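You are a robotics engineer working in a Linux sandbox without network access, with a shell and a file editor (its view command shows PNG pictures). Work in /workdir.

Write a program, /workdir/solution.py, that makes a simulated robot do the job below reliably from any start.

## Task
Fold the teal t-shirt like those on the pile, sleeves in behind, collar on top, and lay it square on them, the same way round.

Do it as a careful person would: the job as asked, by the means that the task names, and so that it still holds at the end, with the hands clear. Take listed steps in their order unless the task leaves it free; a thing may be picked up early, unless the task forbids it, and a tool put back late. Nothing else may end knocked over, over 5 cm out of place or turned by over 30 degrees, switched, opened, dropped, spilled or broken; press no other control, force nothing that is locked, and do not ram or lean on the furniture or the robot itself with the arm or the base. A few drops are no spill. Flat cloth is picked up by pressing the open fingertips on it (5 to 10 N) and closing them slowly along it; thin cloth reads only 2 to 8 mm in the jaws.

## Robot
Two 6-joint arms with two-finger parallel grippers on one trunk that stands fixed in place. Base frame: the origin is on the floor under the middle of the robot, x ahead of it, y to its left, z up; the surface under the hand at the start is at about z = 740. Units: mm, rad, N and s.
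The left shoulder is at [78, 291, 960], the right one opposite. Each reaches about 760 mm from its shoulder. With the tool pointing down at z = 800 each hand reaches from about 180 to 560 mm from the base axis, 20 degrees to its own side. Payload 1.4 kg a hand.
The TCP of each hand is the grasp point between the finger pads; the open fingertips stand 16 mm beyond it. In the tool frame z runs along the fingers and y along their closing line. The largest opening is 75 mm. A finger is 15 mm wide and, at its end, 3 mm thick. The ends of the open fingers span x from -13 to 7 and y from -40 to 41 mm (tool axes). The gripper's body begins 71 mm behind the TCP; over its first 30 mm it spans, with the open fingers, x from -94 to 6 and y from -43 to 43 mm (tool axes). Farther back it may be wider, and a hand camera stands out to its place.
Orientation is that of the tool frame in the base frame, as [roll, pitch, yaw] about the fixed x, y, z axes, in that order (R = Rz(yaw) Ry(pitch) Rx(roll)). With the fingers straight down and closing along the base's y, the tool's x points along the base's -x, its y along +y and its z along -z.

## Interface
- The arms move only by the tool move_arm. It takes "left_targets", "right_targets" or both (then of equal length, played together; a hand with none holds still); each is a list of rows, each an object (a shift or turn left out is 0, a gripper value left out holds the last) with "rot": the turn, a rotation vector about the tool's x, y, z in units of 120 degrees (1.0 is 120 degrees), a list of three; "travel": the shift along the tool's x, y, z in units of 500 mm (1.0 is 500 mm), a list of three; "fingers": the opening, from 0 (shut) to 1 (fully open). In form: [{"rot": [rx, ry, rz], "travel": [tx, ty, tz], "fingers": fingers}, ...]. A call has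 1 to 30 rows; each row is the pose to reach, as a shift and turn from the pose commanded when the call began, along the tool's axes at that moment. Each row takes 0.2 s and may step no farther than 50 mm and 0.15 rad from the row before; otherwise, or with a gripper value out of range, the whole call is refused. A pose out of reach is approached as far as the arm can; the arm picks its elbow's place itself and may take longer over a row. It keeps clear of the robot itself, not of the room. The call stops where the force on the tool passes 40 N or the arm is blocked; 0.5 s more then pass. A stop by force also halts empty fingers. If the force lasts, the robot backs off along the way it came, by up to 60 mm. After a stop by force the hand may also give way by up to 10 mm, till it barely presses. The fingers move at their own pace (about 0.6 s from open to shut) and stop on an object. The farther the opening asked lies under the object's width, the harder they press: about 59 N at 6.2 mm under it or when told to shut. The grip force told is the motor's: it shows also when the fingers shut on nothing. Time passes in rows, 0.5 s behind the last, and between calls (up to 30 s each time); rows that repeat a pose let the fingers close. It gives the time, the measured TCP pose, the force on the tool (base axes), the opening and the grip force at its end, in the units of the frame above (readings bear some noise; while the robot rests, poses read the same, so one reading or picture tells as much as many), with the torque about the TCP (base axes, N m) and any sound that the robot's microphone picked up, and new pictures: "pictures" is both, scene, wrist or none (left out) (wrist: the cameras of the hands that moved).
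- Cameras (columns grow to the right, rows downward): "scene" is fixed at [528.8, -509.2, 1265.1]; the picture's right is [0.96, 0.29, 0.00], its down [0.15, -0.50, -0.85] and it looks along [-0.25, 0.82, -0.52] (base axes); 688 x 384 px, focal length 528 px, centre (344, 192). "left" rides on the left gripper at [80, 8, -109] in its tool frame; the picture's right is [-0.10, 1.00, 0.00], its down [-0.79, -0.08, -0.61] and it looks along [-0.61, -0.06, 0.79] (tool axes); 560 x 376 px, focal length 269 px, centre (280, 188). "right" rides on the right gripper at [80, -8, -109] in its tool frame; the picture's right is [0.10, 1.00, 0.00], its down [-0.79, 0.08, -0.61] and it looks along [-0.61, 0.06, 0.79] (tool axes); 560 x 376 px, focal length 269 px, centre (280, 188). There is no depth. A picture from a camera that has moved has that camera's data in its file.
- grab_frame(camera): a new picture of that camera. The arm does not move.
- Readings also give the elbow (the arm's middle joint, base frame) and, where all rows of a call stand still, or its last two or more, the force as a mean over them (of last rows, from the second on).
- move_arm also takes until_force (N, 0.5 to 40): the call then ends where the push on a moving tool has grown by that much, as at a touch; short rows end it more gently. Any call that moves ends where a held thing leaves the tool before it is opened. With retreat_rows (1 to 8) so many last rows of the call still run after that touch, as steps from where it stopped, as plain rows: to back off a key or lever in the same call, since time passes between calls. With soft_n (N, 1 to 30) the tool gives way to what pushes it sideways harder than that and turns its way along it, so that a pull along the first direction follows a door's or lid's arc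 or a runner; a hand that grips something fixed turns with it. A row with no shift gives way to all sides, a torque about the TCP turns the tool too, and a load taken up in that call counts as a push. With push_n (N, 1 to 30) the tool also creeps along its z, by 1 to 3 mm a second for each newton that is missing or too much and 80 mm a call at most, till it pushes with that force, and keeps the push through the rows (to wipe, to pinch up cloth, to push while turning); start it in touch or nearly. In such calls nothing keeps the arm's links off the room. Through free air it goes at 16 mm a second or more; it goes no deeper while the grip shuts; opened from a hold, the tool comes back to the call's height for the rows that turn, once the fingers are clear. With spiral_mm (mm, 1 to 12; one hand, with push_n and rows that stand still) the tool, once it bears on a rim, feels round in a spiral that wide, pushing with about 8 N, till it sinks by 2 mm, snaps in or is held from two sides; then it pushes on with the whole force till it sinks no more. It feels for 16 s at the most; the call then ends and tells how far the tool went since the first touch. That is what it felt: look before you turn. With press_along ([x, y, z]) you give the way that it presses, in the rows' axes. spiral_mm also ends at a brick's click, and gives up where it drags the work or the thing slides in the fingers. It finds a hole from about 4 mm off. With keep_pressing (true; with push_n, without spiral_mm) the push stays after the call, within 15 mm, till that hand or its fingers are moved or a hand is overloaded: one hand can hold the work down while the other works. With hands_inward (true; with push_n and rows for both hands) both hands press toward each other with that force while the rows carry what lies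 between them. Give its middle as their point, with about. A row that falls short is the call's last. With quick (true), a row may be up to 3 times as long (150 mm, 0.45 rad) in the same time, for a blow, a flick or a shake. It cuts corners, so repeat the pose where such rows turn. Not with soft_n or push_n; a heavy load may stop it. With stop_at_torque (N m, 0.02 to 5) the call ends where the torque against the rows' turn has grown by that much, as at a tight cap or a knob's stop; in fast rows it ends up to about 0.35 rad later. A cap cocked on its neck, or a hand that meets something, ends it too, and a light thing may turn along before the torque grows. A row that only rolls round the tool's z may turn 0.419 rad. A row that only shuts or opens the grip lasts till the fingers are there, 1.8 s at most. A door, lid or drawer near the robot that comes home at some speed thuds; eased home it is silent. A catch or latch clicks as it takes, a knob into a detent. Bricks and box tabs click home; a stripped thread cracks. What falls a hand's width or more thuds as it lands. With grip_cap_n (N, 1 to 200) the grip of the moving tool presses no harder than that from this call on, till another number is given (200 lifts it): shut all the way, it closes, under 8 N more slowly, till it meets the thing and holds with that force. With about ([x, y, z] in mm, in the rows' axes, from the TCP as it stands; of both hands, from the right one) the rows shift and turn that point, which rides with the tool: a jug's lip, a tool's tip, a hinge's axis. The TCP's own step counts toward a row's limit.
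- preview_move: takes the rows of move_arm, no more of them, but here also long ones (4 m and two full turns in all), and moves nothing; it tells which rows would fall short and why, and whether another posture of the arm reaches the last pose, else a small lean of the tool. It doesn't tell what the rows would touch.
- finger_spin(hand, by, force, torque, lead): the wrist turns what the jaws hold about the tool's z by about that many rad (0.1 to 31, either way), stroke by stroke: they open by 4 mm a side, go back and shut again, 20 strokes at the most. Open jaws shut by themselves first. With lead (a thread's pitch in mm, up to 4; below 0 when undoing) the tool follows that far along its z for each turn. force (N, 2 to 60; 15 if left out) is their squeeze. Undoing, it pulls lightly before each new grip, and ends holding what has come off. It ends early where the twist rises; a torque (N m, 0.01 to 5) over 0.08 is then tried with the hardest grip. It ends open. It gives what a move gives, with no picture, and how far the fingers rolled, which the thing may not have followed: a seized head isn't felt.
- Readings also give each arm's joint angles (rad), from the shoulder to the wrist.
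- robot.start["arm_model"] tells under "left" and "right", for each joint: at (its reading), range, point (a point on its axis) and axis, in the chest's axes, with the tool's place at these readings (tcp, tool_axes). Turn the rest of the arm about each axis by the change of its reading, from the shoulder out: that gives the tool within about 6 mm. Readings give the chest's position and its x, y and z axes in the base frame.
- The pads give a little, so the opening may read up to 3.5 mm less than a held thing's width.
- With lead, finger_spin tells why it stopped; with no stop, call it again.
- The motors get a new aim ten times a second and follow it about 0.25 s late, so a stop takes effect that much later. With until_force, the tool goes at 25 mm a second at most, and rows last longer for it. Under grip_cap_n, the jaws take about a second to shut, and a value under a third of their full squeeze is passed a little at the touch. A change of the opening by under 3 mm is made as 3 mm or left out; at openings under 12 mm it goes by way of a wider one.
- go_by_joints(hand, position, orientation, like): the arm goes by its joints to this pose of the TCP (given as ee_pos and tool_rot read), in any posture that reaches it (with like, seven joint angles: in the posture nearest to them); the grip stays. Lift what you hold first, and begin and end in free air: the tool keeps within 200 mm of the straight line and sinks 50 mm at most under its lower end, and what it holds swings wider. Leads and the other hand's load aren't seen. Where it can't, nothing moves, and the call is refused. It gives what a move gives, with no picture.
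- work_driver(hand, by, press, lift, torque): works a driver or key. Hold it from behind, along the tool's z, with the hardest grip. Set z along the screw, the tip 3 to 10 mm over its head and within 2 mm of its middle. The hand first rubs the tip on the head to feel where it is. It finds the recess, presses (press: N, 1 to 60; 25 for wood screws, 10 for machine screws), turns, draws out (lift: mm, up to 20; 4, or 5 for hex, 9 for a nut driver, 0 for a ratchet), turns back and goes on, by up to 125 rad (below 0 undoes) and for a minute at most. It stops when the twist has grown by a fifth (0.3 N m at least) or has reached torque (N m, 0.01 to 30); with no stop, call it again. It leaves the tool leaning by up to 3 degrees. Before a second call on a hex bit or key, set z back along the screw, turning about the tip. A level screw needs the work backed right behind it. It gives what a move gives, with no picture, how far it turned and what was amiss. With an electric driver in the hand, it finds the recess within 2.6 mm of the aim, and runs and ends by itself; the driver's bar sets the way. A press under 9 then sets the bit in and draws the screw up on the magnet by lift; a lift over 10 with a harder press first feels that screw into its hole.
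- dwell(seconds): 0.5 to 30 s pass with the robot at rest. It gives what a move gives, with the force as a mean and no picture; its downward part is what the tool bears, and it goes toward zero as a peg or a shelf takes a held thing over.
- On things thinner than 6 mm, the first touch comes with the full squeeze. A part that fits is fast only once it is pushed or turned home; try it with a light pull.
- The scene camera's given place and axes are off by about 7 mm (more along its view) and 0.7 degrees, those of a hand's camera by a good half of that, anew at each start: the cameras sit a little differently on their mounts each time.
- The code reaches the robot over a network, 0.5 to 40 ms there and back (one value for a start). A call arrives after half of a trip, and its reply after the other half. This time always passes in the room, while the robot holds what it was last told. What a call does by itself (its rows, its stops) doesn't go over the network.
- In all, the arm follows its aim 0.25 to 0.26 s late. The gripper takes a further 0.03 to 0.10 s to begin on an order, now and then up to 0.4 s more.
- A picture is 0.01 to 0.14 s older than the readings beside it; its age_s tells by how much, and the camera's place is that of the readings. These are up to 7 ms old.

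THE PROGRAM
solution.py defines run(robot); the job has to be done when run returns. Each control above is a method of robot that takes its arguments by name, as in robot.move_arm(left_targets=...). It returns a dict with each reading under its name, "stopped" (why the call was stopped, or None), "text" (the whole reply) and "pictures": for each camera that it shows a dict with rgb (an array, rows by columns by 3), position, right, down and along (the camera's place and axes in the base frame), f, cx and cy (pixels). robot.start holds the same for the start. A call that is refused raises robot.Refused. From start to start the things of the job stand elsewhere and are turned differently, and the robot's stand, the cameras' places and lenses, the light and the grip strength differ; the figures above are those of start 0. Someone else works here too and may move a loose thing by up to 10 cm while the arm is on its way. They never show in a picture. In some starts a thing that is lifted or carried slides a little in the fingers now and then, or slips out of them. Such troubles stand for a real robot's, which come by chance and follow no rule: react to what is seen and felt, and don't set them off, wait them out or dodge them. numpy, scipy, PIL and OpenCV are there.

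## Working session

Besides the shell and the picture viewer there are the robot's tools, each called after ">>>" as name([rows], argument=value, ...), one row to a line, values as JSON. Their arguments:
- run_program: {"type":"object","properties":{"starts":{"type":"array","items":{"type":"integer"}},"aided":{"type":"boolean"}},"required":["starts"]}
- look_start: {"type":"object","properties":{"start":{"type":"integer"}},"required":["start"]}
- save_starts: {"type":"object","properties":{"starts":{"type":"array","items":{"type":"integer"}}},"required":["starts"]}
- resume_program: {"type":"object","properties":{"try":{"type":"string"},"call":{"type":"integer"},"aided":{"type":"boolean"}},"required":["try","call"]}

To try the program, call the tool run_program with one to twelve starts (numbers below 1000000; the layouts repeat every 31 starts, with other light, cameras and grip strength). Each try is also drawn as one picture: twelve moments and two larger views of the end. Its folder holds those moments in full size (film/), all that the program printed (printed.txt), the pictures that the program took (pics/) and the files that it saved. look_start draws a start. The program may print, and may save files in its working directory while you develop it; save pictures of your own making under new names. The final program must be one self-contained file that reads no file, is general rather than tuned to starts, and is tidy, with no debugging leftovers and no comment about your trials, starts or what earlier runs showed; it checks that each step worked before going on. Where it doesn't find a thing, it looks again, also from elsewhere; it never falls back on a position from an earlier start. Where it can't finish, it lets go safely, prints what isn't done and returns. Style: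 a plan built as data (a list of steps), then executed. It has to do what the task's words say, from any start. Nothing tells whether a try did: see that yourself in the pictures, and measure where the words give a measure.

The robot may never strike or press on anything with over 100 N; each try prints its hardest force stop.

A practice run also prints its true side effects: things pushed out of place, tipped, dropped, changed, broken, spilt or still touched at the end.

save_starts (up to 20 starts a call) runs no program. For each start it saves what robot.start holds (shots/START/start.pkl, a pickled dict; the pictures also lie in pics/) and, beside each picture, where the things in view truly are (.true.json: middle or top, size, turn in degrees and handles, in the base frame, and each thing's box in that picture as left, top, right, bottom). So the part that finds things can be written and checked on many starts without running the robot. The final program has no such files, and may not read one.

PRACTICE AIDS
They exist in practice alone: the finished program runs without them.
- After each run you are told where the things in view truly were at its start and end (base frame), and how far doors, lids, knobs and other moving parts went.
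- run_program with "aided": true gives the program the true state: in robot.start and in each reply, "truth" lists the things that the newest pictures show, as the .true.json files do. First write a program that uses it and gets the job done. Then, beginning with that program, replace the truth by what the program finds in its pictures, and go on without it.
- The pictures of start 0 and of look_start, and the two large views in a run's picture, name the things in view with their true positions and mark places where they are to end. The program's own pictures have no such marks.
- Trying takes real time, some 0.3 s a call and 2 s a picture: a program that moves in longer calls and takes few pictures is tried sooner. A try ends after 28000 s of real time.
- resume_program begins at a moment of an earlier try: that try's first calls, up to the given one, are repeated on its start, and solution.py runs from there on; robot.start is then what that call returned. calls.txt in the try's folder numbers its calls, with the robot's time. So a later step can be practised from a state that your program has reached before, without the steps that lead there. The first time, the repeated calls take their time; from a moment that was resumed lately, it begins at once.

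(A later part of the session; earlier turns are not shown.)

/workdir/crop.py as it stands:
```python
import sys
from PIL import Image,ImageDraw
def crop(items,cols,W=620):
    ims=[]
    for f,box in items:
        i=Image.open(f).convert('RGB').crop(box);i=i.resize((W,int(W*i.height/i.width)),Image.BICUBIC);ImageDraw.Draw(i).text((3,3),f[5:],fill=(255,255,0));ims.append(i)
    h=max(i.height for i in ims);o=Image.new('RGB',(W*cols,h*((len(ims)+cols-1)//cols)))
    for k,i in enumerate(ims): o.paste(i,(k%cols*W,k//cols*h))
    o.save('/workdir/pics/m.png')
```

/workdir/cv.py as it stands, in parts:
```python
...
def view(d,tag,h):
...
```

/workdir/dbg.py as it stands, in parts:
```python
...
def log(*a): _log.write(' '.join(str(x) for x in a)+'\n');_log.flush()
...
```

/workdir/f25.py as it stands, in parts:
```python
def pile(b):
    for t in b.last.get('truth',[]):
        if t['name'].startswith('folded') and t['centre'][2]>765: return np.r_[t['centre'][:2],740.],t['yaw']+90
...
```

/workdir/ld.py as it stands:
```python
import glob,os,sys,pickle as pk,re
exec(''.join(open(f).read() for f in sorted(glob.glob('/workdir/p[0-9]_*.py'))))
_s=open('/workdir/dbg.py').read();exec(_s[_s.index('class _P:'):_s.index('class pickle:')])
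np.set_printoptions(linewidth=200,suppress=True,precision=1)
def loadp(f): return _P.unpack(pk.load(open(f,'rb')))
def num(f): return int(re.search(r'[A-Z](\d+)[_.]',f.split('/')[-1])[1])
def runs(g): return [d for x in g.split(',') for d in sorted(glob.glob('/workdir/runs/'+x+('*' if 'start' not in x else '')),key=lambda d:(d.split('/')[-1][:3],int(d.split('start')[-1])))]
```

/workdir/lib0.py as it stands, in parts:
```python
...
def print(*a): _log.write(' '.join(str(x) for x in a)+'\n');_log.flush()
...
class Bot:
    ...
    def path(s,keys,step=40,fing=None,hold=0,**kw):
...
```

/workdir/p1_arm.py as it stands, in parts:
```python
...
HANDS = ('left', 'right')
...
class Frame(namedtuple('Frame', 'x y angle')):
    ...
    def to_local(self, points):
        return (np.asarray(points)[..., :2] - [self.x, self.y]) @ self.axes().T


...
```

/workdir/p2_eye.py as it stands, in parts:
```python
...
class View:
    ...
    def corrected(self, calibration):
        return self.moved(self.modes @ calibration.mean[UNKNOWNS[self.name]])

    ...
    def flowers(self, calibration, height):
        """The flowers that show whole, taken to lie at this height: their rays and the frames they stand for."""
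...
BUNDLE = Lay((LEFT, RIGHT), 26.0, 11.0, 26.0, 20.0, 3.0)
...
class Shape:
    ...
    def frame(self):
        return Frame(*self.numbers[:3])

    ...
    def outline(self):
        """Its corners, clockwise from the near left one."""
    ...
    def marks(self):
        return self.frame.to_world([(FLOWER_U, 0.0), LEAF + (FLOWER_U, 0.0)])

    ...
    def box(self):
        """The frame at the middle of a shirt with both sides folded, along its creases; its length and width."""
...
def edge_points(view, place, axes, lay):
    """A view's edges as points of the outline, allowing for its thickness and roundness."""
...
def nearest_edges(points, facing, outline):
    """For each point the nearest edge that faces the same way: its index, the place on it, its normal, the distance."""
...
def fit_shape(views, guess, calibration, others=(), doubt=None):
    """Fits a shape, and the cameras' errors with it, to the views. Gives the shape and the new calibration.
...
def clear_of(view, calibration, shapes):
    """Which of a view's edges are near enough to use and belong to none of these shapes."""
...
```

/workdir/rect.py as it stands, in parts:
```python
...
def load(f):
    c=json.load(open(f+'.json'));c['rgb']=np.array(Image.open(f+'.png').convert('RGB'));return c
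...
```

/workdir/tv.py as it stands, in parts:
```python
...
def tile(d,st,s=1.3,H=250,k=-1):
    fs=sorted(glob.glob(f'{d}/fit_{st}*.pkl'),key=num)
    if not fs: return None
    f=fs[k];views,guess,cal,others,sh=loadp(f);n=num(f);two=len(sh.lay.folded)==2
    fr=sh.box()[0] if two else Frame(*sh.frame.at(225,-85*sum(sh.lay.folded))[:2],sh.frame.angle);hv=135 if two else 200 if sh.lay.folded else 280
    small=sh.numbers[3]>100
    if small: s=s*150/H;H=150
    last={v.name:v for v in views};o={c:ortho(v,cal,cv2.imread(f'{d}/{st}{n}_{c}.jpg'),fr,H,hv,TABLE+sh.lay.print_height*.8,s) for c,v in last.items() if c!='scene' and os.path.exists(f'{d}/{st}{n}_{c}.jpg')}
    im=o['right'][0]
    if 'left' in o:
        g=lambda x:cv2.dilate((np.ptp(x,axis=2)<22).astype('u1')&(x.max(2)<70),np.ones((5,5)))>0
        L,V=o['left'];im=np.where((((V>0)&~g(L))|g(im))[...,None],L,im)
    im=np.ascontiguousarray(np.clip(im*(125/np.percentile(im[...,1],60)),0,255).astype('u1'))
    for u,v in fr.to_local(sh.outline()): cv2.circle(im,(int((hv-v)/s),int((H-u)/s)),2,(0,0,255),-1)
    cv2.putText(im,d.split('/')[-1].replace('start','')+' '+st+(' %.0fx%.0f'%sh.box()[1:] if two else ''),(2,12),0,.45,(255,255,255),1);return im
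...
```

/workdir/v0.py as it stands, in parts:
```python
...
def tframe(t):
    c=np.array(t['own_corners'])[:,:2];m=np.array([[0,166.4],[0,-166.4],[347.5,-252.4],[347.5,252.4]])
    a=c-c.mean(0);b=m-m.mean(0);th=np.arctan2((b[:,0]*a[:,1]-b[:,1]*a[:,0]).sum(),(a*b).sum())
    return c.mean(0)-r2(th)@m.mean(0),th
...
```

View /workdir/pics/m.png

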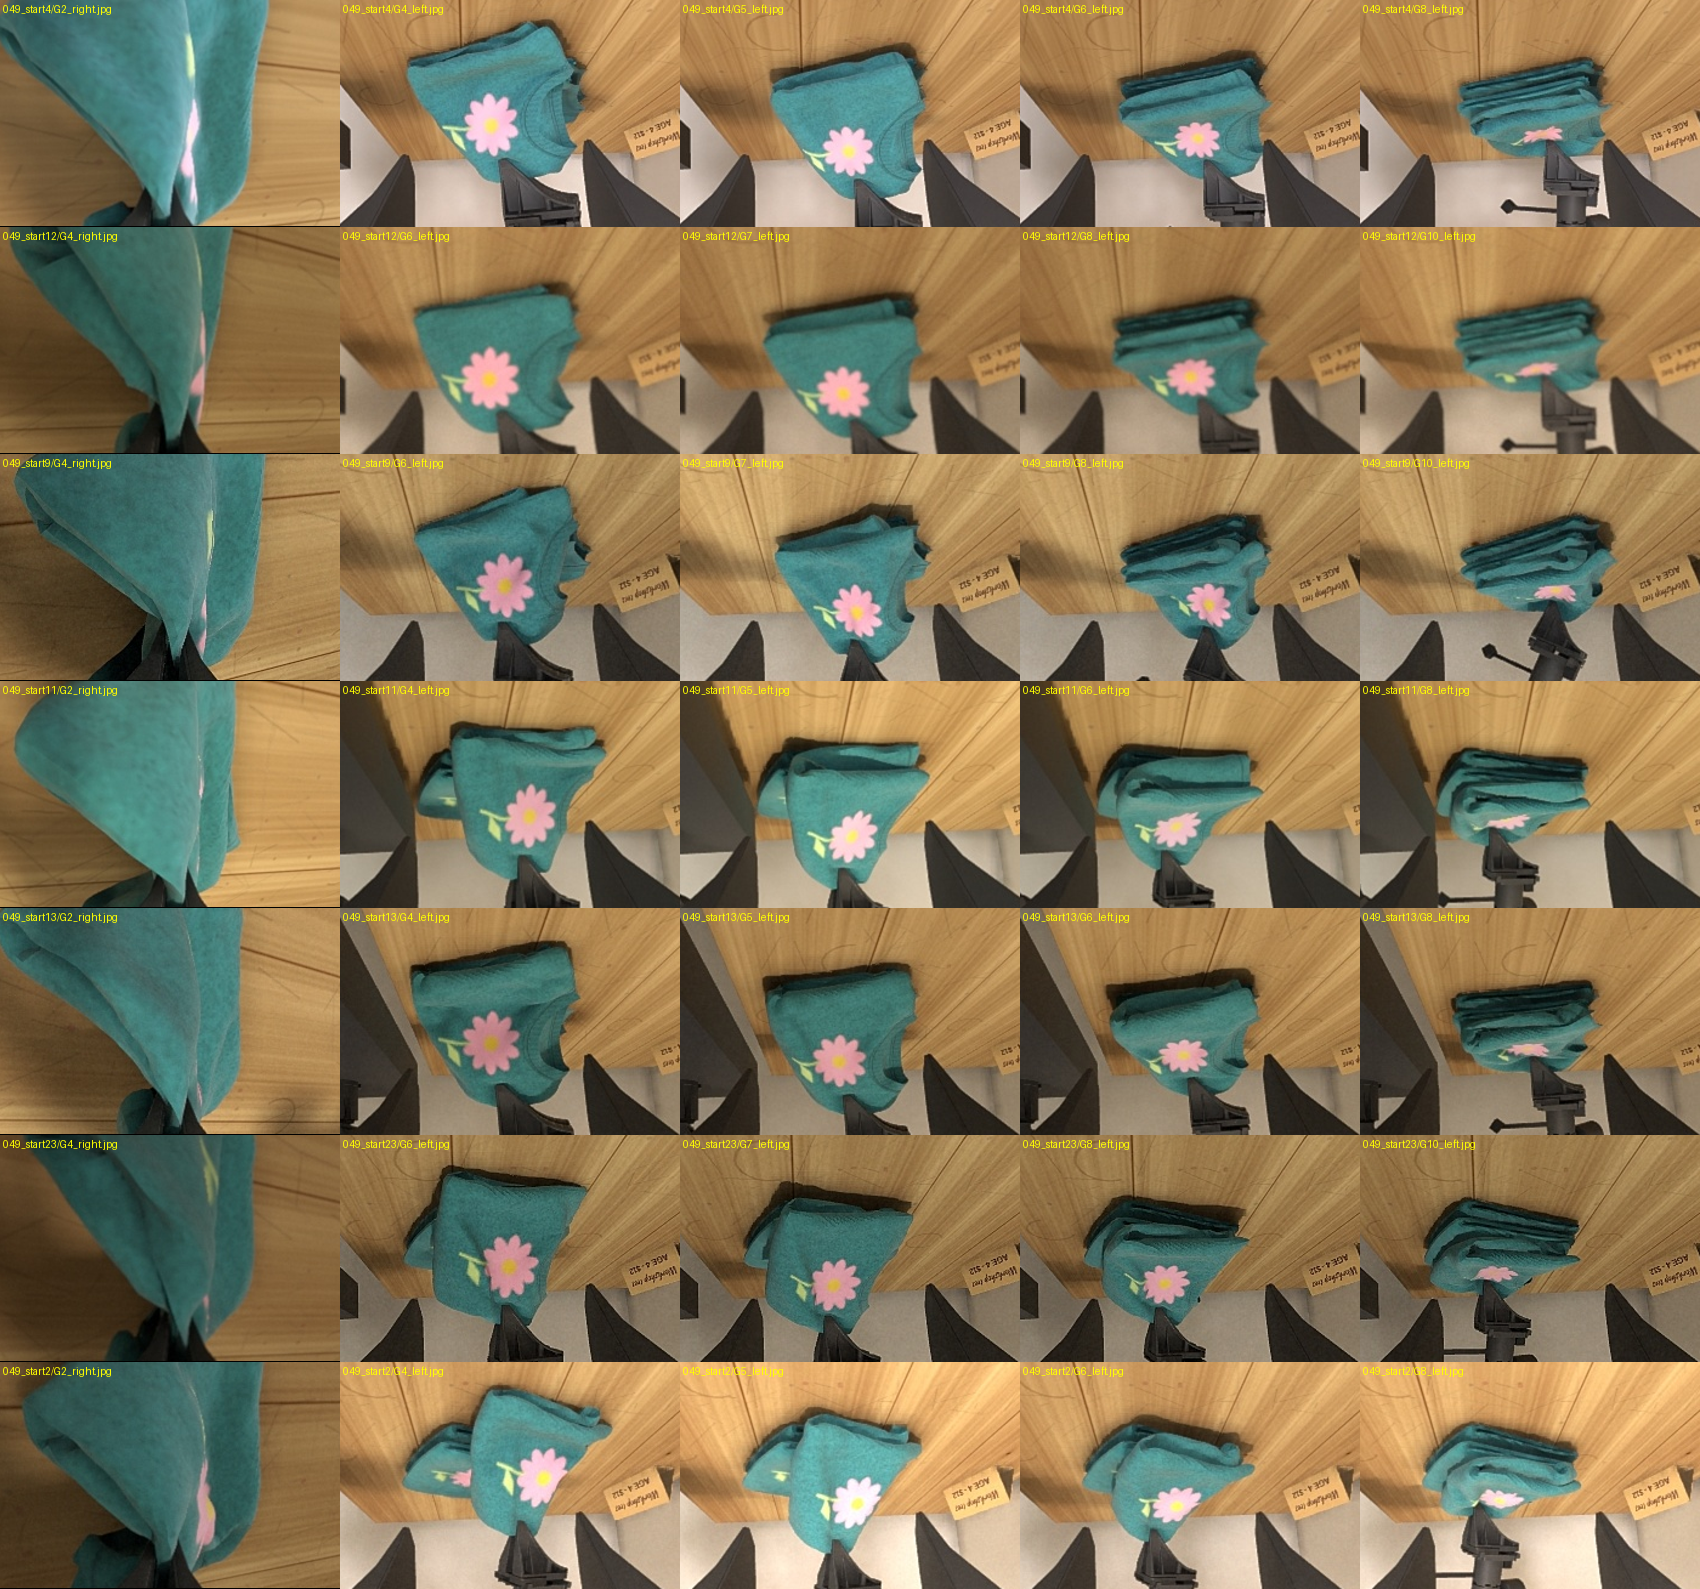

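```bash
cd /workdir && python3 - <<'E'
s=open('tv.py').read()
a=s.index("    if 'left' in o:");b=s.index("    im=np.ascontiguousarray")
s=s[:a]+"""    if 'left' in o:
        L,V=o['left'];w=np.clip(.5+V/30,0,1)[...,None];L=L*(np.median(im,axis=(0,1))/np.median(L,axis=(0,1)));im=w*L+(1-w)*im
"""+s[b:]
open('tv.py','w').write(s)
E
python3 tv.py 049 F 1.15; cat > ft.py <<'E'
from ld import *
for d in runs(sys.argv[1]):
  lg=open(d+'/log.txt').read();o=d[-11:]
  for st in sys.argv[2]:
    if not os.path.exists(d+f'/state{st}.pkl'): continue
    sh=loadp(d+f'/state{st}.pkl')[-1].shirt;fr,L,W=sh.box();t=re.findall(r'truth own (.*) ext (.*) neck (\S+) top (\S+) ',lg.split('END '+st)[0])[-1]
    ext=fr.to_local(np.array(eval(t[1])));ext=ext[np.argsort(np.arctan2(ext[:,1],ext[:,0]))];own=fr.to_local(np.array(eval(t[0])));nk=fr.to_local(np.array(eval(t[2])))
    f=lambda a:' '.join('%4.0f,%4.0f'%tuple(p) for p in a)
    o+=' | %s %3.0fx%3.0f a%5.1f fl%5.1f ext %s hem %s neck %s top %s'%(st,L,W,fr.angle,sh.frame.angle-fr.angle,f(ext),f(own[:2]),f([nk]),t[3][:3])
  print(o)
E
python3 ft.py 049 E;python3 ft.py 049 F
```

```text
/049_start0 | E 436x173 a  0.1 fl  0.6 ext -217, -89  194, -85  193,  92 -224,  91 hem -231,  33 -221, -38 neck  201,  13 top 769
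/049_start2 | E 436x173 a  0.6 fl -0.6 ext -218, -91  199, -83  195,  94 -217,  89 hem -221,  29 -223, -42 neck  205,   6 top 764
/049_start4 | E 443x172 a  0.2 fl  2.3 ext -220, -93  197, -83  192,  87 -224,  90 hem -230,  39 -224, -35 neck  199,  -0 top 764
/049_start8 | E 439x172 a  0.9 fl  0.8 ext -217, -91  199, -73  190,  95 -222,  89 hem -226,  33 -222, -33 neck  201,   6 top 767
/049_start9 | E 440x171 a -1.8 fl -0.4 ext -218, -93  202, -91  200,  77 -217,  87 hem -219,  33 -223, -32 neck  205, -11 top 765
049_start11 | E 440x174 a  2.3 fl -0.4 ext -222, -89  192, -87  199,  90 -219,  92 hem -223,  29 -225, -42 neck  203,  12 top 764
049_start12 | E 443x163 a  2.8 fl -2.1 ext -225, -96  196, -80  203,  68 -221,  87 hem -221,  18 -233, -54 neck  200, -10 top 768
049_start13 | E 441x174 a  1.9 fl -1.6 ext -216, -93  190, -87  197,  84 -216,  93 hem -222,  37 -223, -38 neck  203,   9 top 765
049_start16 | E 441x175 a  2.8 fl  1.6 ext -216, -96  199, -91  198,  86 -220,  90 hem -223,  43 -220, -37 neck  204,  -1 top 765
049_start18 | E 441x170 a  2.2 fl  0.2 ext -218, -95  218, -63  199,  76 -216,  93 hem -224,  41 -224, -39 neck  203, -12 top 765
049_start23 | E 444x167 a  1.4 fl  1.7 ext -220, -89  196, -83  194,  87 -218,  91 hem -224,  35 -224, -24 neck  201,   6 top 765
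049_start26 | E 434x162 a  3.2 fl -0.4 ext -223, -89  193, -83  199,  77 -215,  98 hem -219,  42 -211, -22 neck  201,  -3 top 774
/049_start0 | F 233x196 a -1.2 fl  0.8 ext -112, -88   96, -86   87, 105 -112,  83 hem   40,  43   63, -54 neck   99,  15 top 777
/049_start2 | F 233x192 a -0.2 fl  0.6 ext -106, -86   97, -85   90, 103 -113,  85 hem   25,  43   63, -58 neck  100,  14 top 777
/049_start4 | F 229x194 a  1.2 fl -1.5 ext -111, -88   90, -96   83, 100 -105,  86 hem   57,  49   52, -40 neck   94,  -8 top 776
/049_start8 | F 233x192 a -0.9 fl  1.5 ext -112, -90   89, -82   88,  92 -106,  92 hem   20,  24   33, -47 neck   94,   2 top 778
/049_start9 | F 238x185 a -3.0 fl -0.9 ext -113, -89  103, -89   93,  87 -111,  84 hem   29,  43   26, -49 neck  103, -10 top 779
049_start11 | F 233x194 a  7.0 fl  0.4 ext -106, -93   87,-100   97,  94 -106,  84 hem   81,  57   73, -51 neck  102,  -2 top 777
049_start12 | F 230x188 a  5.5 fl -0.9 ext -113, -84   89, -93   97,  87 -103,  88 hem   78,  38   32, -45 neck   99, -13 top 774
049_start13 | F 226x195 a  7.2 fl -0.8 ext -111, -88   78,-107   96,  83 -104,  81 hem   63,  49   46, -33 neck   95,   0 top 781
049_start16 | F 230x196 a  3.4 fl -0.4 ext -112, -83   96, -94   83, 104 -110,  80 hem   29,  43   25, -45 neck   99,  -4 top 776
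049_start18 | F 231x186 a  7.0 fl -2.7 ext -112, -88   88, -96   96,  84  -96,  88 hem   77,  52   38, -39 neck   94, -25 top 777
049_start23 | F 228x193 a  5.4 fl -0.1 ext -113, -82   87, -93   79, 107 -109,  83 hem   36,  35   48, -40 neck   93,  -2 top 777
049_start26 | F 231x189 a  9.7 fl -4.3 ext -119, -80   86, -97   92,  91 -100,  81 hem   49,  58   40, -29 neck   97, -15 top 782
```

View /workdir/pics/m.png

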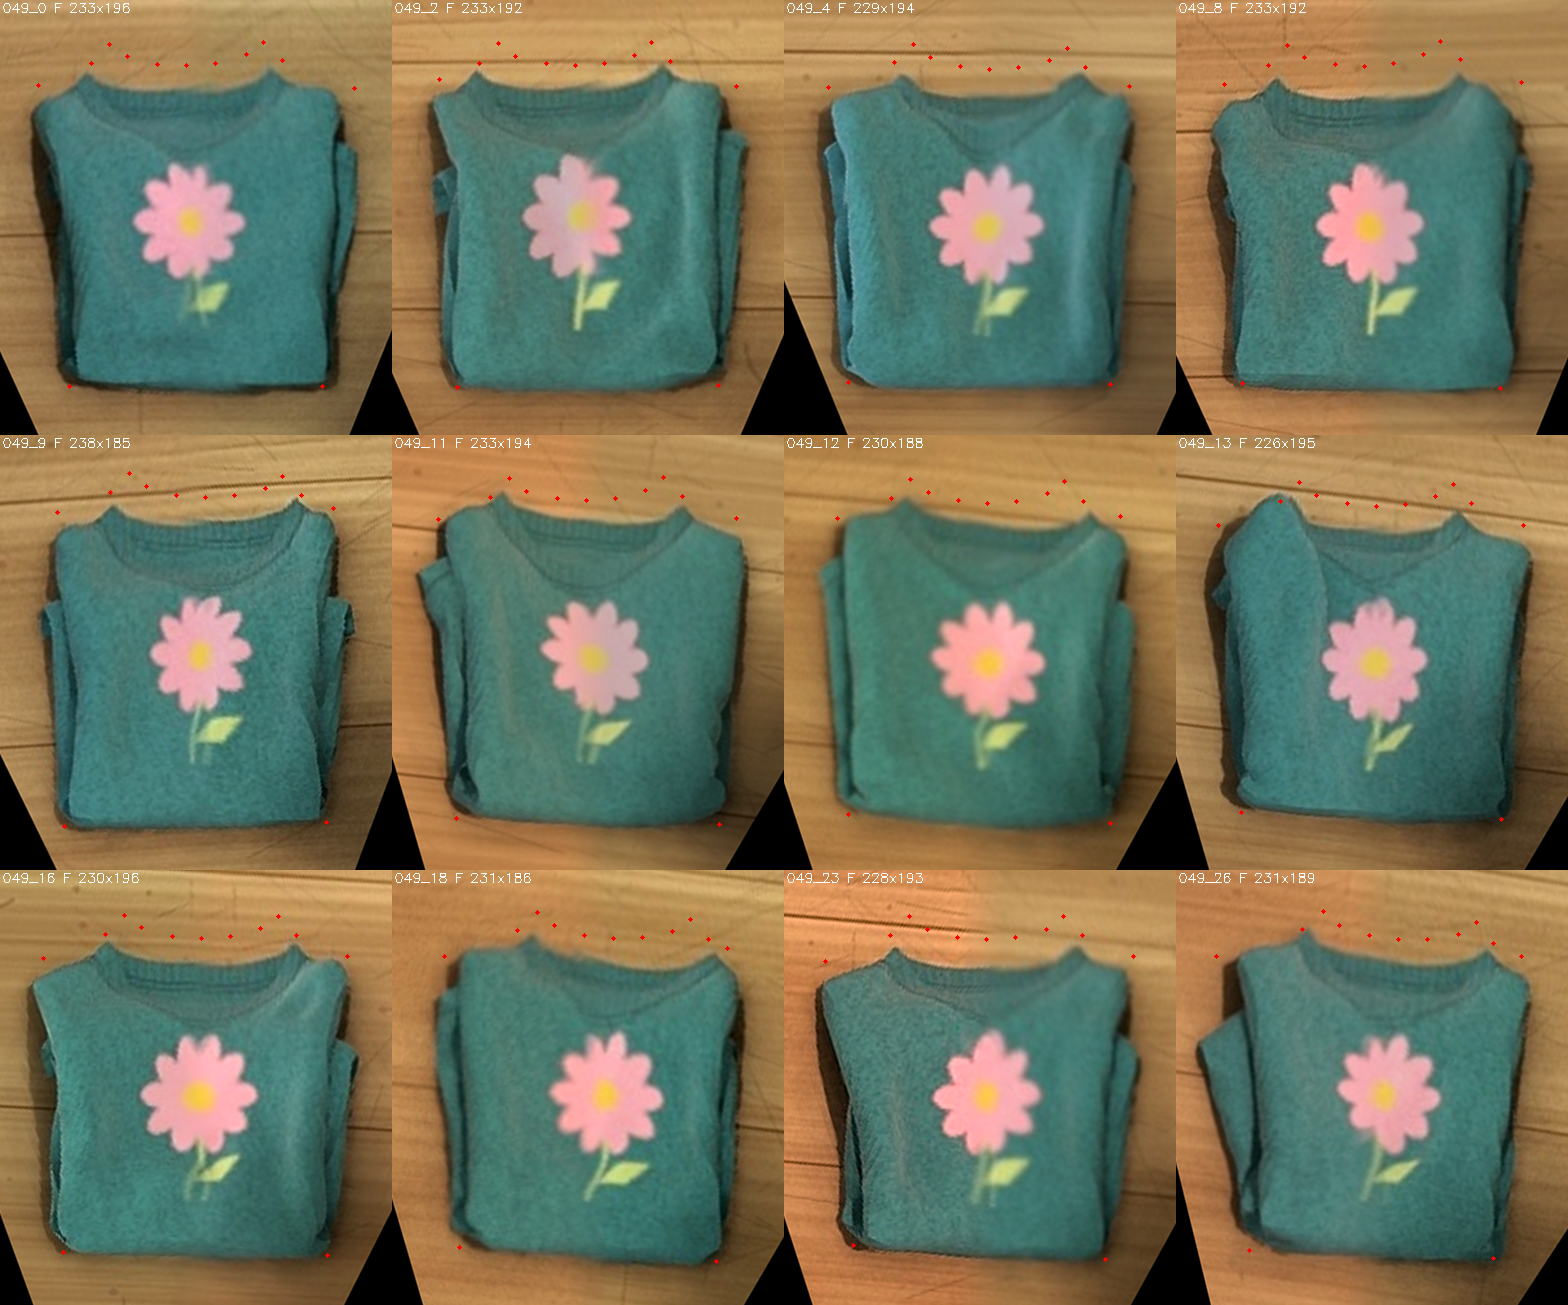

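```bash
cd /workdir && cat > ff.py <<'E'
from ld import *
for d in runs(sys.argv[1]):
    sh=loadp(d+'/stateE.pkl')[-1].shirt;fr,L,W=sh.box();ls=open(d+'/log.txt').read().split('STEP F')[1].split('STEP')[0].split('\n')
    ls=[l for l in ls if len(re.findall(r' g\d\.\d',l))==2][-4:];o=''
    for l in ls:
        P=[np.array(x.split(','),float) for x in re.findall(r'\| [lr] (\S+)',l)];a,b=[fr.to_local(p) for p in P]
        o+=' | u%4.0f du%3.0f v%3.0f w%3.0f z%3.0f,%3.0f'%((a[0]+b[0])/2,a[0]-b[0],(a[1]+b[1])/2,a[1]-b[1],P[0][2]-740,P[1][2]-740)
    b=loadp(d+'/stateF.pkl')[-1].shirt
    print(d[-11:],'y%4.0f'%fr.y,o,'| box%+.1f fl%+.1f'%(b.box()[0].angle-fr.angle,b.frame.angle-sh.frame.angle))
E
python3 ff.py 049; python3 - <<'E'
import sys,json,numpy as np
sys.path.insert(0,'/workdir')
from v0 import tframe
o=[]
for n in range(31):
    try:
        t=[t for f in ('left','right','scene') for t in json.load(open(f'/workdir/shots/{n}/pics/000_{f}.true.json'))['things'] if 'own_corners' in t][0];p,a=tframe(t);o.append((n,int(p[0]),int(p[1]),round(np.degrees(a))))
    except Exception as e: print(n,e)
print(o)
E
```

```text
/049_start0 y  -6  | u  -8 du -6 v  0 w117 z  6,  6 | u 114 du  0 v  2 w144 z157,154 | u -83 du  2 v  2 w145 z135,134 | u-152 du -1 v  2 w140 z 13, 15 | box-1.4 fl-1.2
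/049_start2 y -88  | u  -3 du  4 v -3 w118 z  7,  8 | u 116 du -4 v  3 w147 z154,159 | u -84 du -2 v -1 w148 z129,136 | u-148 du -3 v -1 w137 z 16, 16 | box-0.7 fl+0.4
/049_start4 y   8  | u  -4 du -1 v  1 w118 z  5,  8 | u 115 du  3 v  1 w146 z159,159 | u -81 du -0 v  1 w145 z136,134 | u-154 du  3 v  1 w141 z 14, 15 | box+0.9 fl-2.8
/049_start8 y  -3  | u  -4 du  2 v -2 w116 z  7,  6 | u 115 du -1 v  1 w143 z150,157 | u -83 du  1 v  0 w146 z134,134 | u-153 du  2 v  0 w142 z 17, 14 | box-1.8 fl-1.0
/049_start9 y   1  | u  -6 du -3 v  1 w117 z  4,  6 | u 119 du -3 v  0 w142 z157,160 | u -81 du -0 v  1 w143 z134,135 | u-153 du -3 v  2 w136 z 13, 15 | box-1.3 fl-1.8
049_start11 y  -2  | u  -4 du -1 v -1 w119 z  6,  7 | u 118 du  1 v  1 w143 z158,159 | u -82 du -1 v  0 w142 z135,136 | u-153 du  2 v -0 w139 z 15, 14 | box+4.6 fl+5.4
049_start12 y 141  | u  -4 du  3 v  1 w113 z  7,  8 | u 116 du  1 v -1 w131 z159,148 | u -83 du  1 v  1 w136 z138,131 | u-153 du  4 v  2 w128 z 15, 15 | box+2.7 fl+3.9
049_start13 y 126  | u  -7 du -5 v  2 w118 z  5,  8 | u 116 du  2 v -3 w144 z159,151 | u -82 du -3 v -2 w145 z135,129 | u-149 du  1 v  0 w140 z 14, 16 | box+5.3 fl+6.1
049_start16 y  49  | u  -5 du  3 v  1 w122 z  5,  8 | u 117 du  2 v -1 w148 z158,156 | u -82 du  2 v  0 w146 z135,133 | u-153 du  1 v  1 w141 z 13, 15 | box+0.6 fl-1.5
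049_start18 y 102  | u  -6 du -2 v  3 w117 z  6,  9 | u 116 du  2 v -2 w140 z158,153 | u -81 du -2 v -1 w143 z135,133 | u-152 du -1 v -1 w135 z 14, 17 | box+4.9 fl+2.0
049_start23 y  51  | u  -6 du -5 v  2 w114 z  5,  6 | u 119 du  0 v -2 w139 z168,156 | u -80 du  4 v -1 w140 z145,130 | u-151 du -4 v  0 w135 z 20, 17 | box+4.0 fl+2.3
049_start26 y 153  | u  -6 du  0 v  3 w109 z  8,  7 | u 117 du -1 v -3 w134 z159,156 | u -82 du -1 v -1 w134 z136,131 | u-150 du  1 v  0 w126 z 15, 15 | box+6.4 fl+2.5
[(0, 258, -9, 8), (1, 275, 3, -3), (2, 251, -30, -6), (3, 236, 16, 13), (4, 240, -136, 8), (5, 303, 4, 19), (6, 286, -75, -3), (7, 242, -131, 4), (8, 201, 55, 9), (9, 218, -114, 0), (10, 224, 52, 5), (11, 205, 14, 3), (12, 254, 122, 1), (13, 282, -31, 20), (14, 232, 112, -2), (15, 220, -51, 18), (16, 349, -134, 26), (17, 184, -103, 0), (18, 271, -9, 13), (19, 289, -41, -4), (20, 244, -50, 9), (21, 181, 26, -6), (22, 261, 66, 0), (23, 257, -55, 14), (24, 184, -70, -2), (25, 212, 67, 1), (26, 294, 9, 18), (27, 274, -88, 23), (28, 265, -126, 13), (29, 239, 115, -4), (30, 274, -108, -3)]
```

```bash
cd /workdir && cat > gg.py <<'E'
from ld import *
for d in runs(sys.argv[1]):
    ls=[l for l in open(d+'/log.txt').read().split('STEP G')[1].split('\n')]
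    fs=sorted(glob.glob(d+'/fit_[FG]*.pkl'),key=lambda f:(f.split('fit_')[1][0],num(f)));sh=[s for s in (loadp(f)[-1] for f in fs) if s.lay==BUNDLE][-1];fr,L,W=sh.box()
    ls=[l for l in ls if '| r' in l];i=[k for k,l in enumerate(ls) if re.search(r' g\d\.\d',l)][0];P=lambda l:np.array(re.findall(r'\| r (\S+)',l)[0].split(','),float)
    o=' '.join('| u%3.0f in%3.0f z%3.0f roll%3.0f F%s'%(fr.to_local(P(l))[0],fr.to_local(P(l))[1]+W/2,P(l)[2]-740,P(l)[5],re.findall(r'F(\S+)',l)[0].split(',')[2]) for l in ls[i-2:i+1])
    j=[k for k,l in enumerate(ls) if re.search(r' g\d\.\d',l)][-1];pf=loadp(d+'/stateF.pkl')[-1].pile.box()[0]
    print(d[-11:],o,ls[i][-4:],' end',*['%s z%.0f'%(np.round(pf.to_local(P(l))+[0,W/2]),P(l)[2]-782) for l in ls[j:j+3]])
E
python3 gg.py 049;  python3 -c "
from ld import *
from crop import crop
L=[]
for d in runs('049'):
    o=num(sorted(glob.glob(d+'/G*_left.jpg'),key=num)[-5]);L+=[(d[9:]+'/G%d_right.jpg'%(o-3),(150,0,410,220))]
crop(L,6,280)"
```

```text
/049_start0 | u-11 in 13 z 24 roll 10 F1 | u -7 in 15 z  3 roll 10 F9 | u -3 in 26 z  4 roll 13 F7 g6.0  end [-9. 15.] z13 [-10.  15.] z13 [-9. -1.] z49
/049_start2 | u -7 in 15 z 26 roll 10 F1 | u -7 in 16 z  5 roll 10 F11 | u -5 in 24 z  6 roll 13 F9 g7.3  end [-9. 16.] z12 [-8. 15.] z12 [-12.   2.] z37
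/049_start4 | u  7 in 15 z 24 roll 10 F0 | u  8 in 16 z  6 roll 10 F9 | u  8 in 29 z  6 roll 14 F8 g7.0  end [ 8. 13.] z14 [ 7. 16.] z17 [2. 3.] z37
/049_start8 | u -8 in 14 z 25 roll 10 F1 | u -7 in 15 z  3 roll 11 F9 | u -5 in 24 z  4 roll 13 F8 g5.2  end [-8. 15.] z15 [-8. 18.] z17 [-11.   0.] z40
/049_start9 | u -7 in 15 z 24 roll 10 F2 | u -9 in 14 z  3 roll 10 F10 | u -6 in 29 z  3 roll 14 F9 g5.9  end [-6. 14.] z23 [-5.  9.] z24 [-24.  13.] z45
049_start11 | u -8 in 14 z 25 roll 10 F2 | u -8 in 15 z  4 roll 10 F9 | u -6 in 25 z  5 roll 13 F9 g6.4  end [-8. 15.] z13 [-8. 12.] z12 [-10.  -1.] z40
049_start12 | u  7 in 15 z 28 roll 10 F0 | u 11 in 17 z  5 roll 11 F6 | u 12 in 28 z  7 roll 14 F6 g8.4  end [ 6. 15.] z13 [ 9. 12.] z11 [1. 1.] z36
049_start13 | u  7 in 13 z 24 roll 10 F1 | u  7 in 17 z  6 roll 11 F7 | u  7 in 30 z  9 roll 14 F6 g6.2  end [ 6. 14.] z13 [ 8. 11.] z12 [ 9. -1.] z40
049_start16 | u  7 in 14 z 26 roll 10 F2 | u  7 in 15 z  5 roll 11 F8 | u  7 in 29 z  8 roll 14 F9 g6.8  end [ 6. 18.] z14 [ 7. 16.] z15 [-2.  6.] z36
049_start18 | u  8 in 14 z 25 roll 10 F1 | u  8 in 15 z  5 roll 10 F8 | u 11 in 28 z  6 roll 14 F8 g7.3  end [ 7. 15.] z13 [ 6. 15.] z11 [-0. -0.] z38
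049_start23 | u  6 in 13 z 25 roll 10 F0 | u  8 in 15 z  3 roll 11 F8 | u  8 in 25 z  4 roll 13 F7 g7.0  end [ 8. 16.] z12 [ 7. 15.] z12 [2. 4.] z40
049_start26 | u -6 in 15 z 27 roll 10 F1 | u -5 in 17 z  5 roll 11 F5 | u -3 in 23 z  6 roll 13 F6 g5.1  end [-7. 16.] z13 [-8. 15.] z11 [-15.   2.] z35
```

View /workdir/pics/m.png

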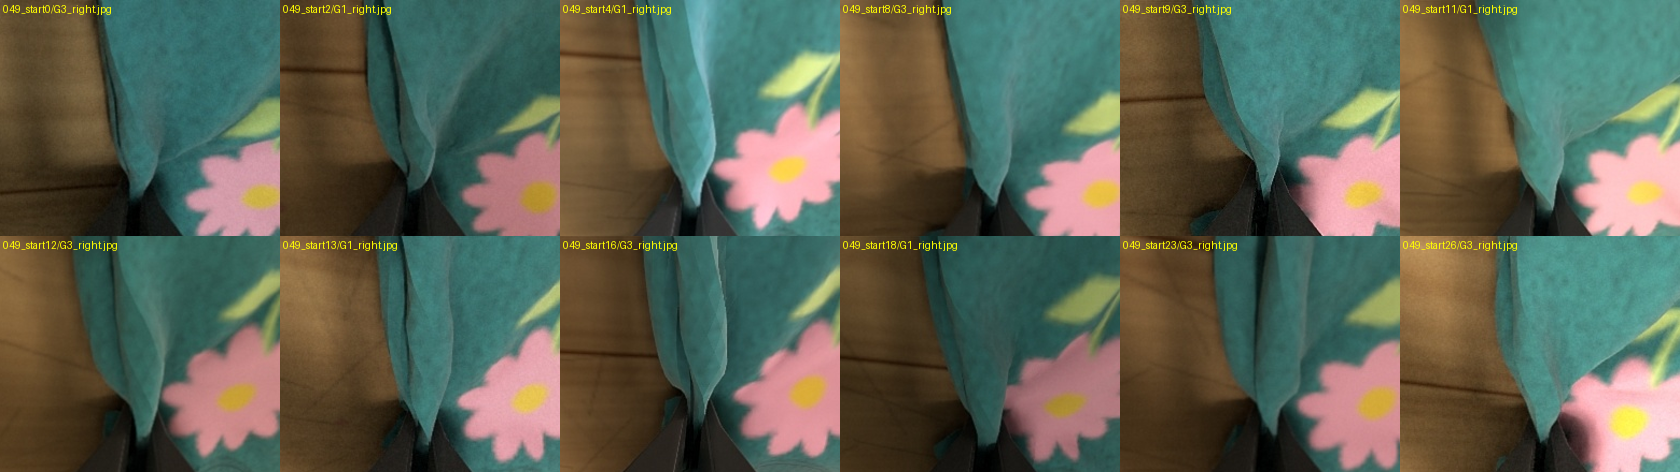

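```bash
cd /workdir && cat > u1.py <<'E'
from cv import *
for d in runs('049'):
  o=d[-11:]
  for prev,st,hs in (('C','D',HANDS),('D','E',HANDS),('E','F',HANDS),('F','G',['right'])):
    job=loadp(d+f'/state{prev}.pkl')[-1];cal=job.arms.calibration;sh=job.shirt;vs=[view(d,st+'0',h) for h in hs];doubt=np.r_[15.0, 15.0, 3.0, [3.0] * 6]
    nf=sum(len(v.flowers(cal,sh.lay.print_height)) for v in vs)
    f=fit_shape(vs,sh,cal,[job.pile],doubt)[0]
    for v in vs: v.prints=[]
    g=fit_shape(vs,sh,cal,[job.pile],doubt)[0]
    gaps=np.concatenate([nearest_edges(*[p[clear_of(v,cal,[job.pile])] for p in edge_points(v,*v.corrected(cal),sh.lay)[:2]],sh.outline())[3] for v in vs]);gaps=gaps[gaps<150]
    o+=' | %s fl%d %4.0f,%3.0f nofl %4.0f,%3.0f n%3d q50 %2.0f q80 %2.0f'%(st,nf,*(f.marks()-sh.marks())[0],*(g.marks()-sh.marks())[0],len(gaps),*np.percentile(gaps,[50,80]))
  print(o)
E
python3 u1.py; python3 -c "
from crop import crop
crop([('runs/049_start%s.jpg'%s,(0,0,560,376)) for s in ('8/G0_right','2/G0_right','0/F0_left','0/F0_right','11/F0_left','11/F0_right')],3,500)"
```

```text
/049_start0 | D fl0   -3,  1 nofl   -3,  1 n391 q50  3 q80  6 | E fl0   -6, -1 nofl   -6, -1 n422 q50  5 q80 11 | F fl0  -31, -0 nofl  -31, -0 n388 q50  3 q80  7 | G fl0  -21,  2 nofl  -21,  2 n167 q50  7 q80 17
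/049_start2 | D fl0   -1, -0 nofl   -1, -0 n263 q50  1 q80  2 | E fl0   -5, -4 nofl   -5, -4 n350 q50  4 q80 10 | F fl1    3,  1 nofl   11,  0 n349 q50  4 q80  5 | G fl1    5,  2 nofl  -20,  2 n175 q50  5 q80 17
/049_start4 | D fl0   -2,  2 nofl   -2,  2 n289 q50  1 q80  4 | E fl1   -4,  1 nofl   -4,  1 n427 q50  3 q80  5 | F fl1    2,  1 nofl    3,  0 n406 q50  4 q80  8 | G fl0  -14,  0 nofl  -14,  0 n179 q50  2 q80 11
/049_start8 | D fl0   -1, -1 nofl   -1, -1 n381 q50  1 q80  5 | E fl0   -7, -5 nofl   -7, -5 n439 q50  5 q80  9 | F fl1    1,  1 nofl   15, -1 n355 q50  6 q80  7 | G fl0  -32,  4 nofl  -32,  4 n139 q50  6 q80 19
/049_start9 | D fl0   -3,  1 nofl   -3,  1 n370 q50  2 q80  9 | E fl0   -3, -1 nofl   -3, -1 n416 q50  2 q80  6 | F fl1    7, -1 nofl   15, -2 n368 q50  2 q80  3 | G fl0  -24, -2 nofl  -24, -2 n166 q50  4 q80 14
049_start11 | D fl0   -2, -3 nofl   -2, -3 n336 q50  2 q80  4 | E fl0   -7, -1 nofl   -7, -1 n425 q50  4 q80 10 | F fl0   20,  3 nofl   20,  3 n359 q50  1 q80  4 | G fl0  -15, -2 nofl  -15, -2 n137 q50  2 q80 13
049_start12 | D fl0   -2, -3 nofl   -2, -3 n395 q50  2 q80  4 | E fl0   -2,  2 nofl   -2,  2 n315 q50  2 q80  5 | F fl0    4,  1 nofl    4,  1 n314 q50  2 q80  5 | G fl0  -17, -6 nofl  -17, -6 n144 q50  6 q80 12
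049_start13 | D fl0   -2, -1 nofl   -2, -1 n381 q50  3 q80  3 | E fl0   -4,  9 nofl   -4,  9 n342 q50  7 q80 10 | F fl1    2, -4 nofl    4, -3 n363 q50  4 q80  6 | G fl0  -15,  2 nofl  -15,  2 n141 q50  8 q80 16
049_start16 | D fl0   -1,  0 nofl   -1,  0 n395 q50  1 q80  2 | E fl0   -5,  5 nofl   -5,  5 n409 q50  4 q80 10 | F fl0   11, -1 nofl   11, -1 n360 q50  4 q80  5 | G fl0  -27,  0 nofl  -27,  0 n139 q50  9 q80 17
049_start18 | D fl0   -2, -2 nofl   -2, -2 n368 q50  2 q80  3 | E fl0   -3,  6 nofl   -3,  6 n373 q50  3 q80  5 | F fl1    4, -2 nofl  -32, -5 n359 q50  4 q80  9 | G fl0  -11, -5 nofl  -11, -5 n138 q50  4 q80  6
049_start23 | D fl0   -3,  1 nofl   -3,  1 n382 q50  2 q80  5 | E fl0   -3,  2 nofl   -3,  2 n428 q50  4 q80  9 | F fl0    1, -4 nofl    1, -4 n310 q50  2 q80  6 | G fl0  -33, -0 nofl  -33, -0 n114 q50  7 q80 10
049_start26 | D fl0   -1,  2 nofl   -1,  2 n382 q50  1 q80  2 | E fl0   -5,  6 nofl   -5,  6 n301 q50  5 q80 12 | F fl0  -15, -3 nofl  -15, -3 n307 q50  5 q80  7 | G fl0  -20, -2 nofl  -20, -2 n156 q50  3 q80 10
```

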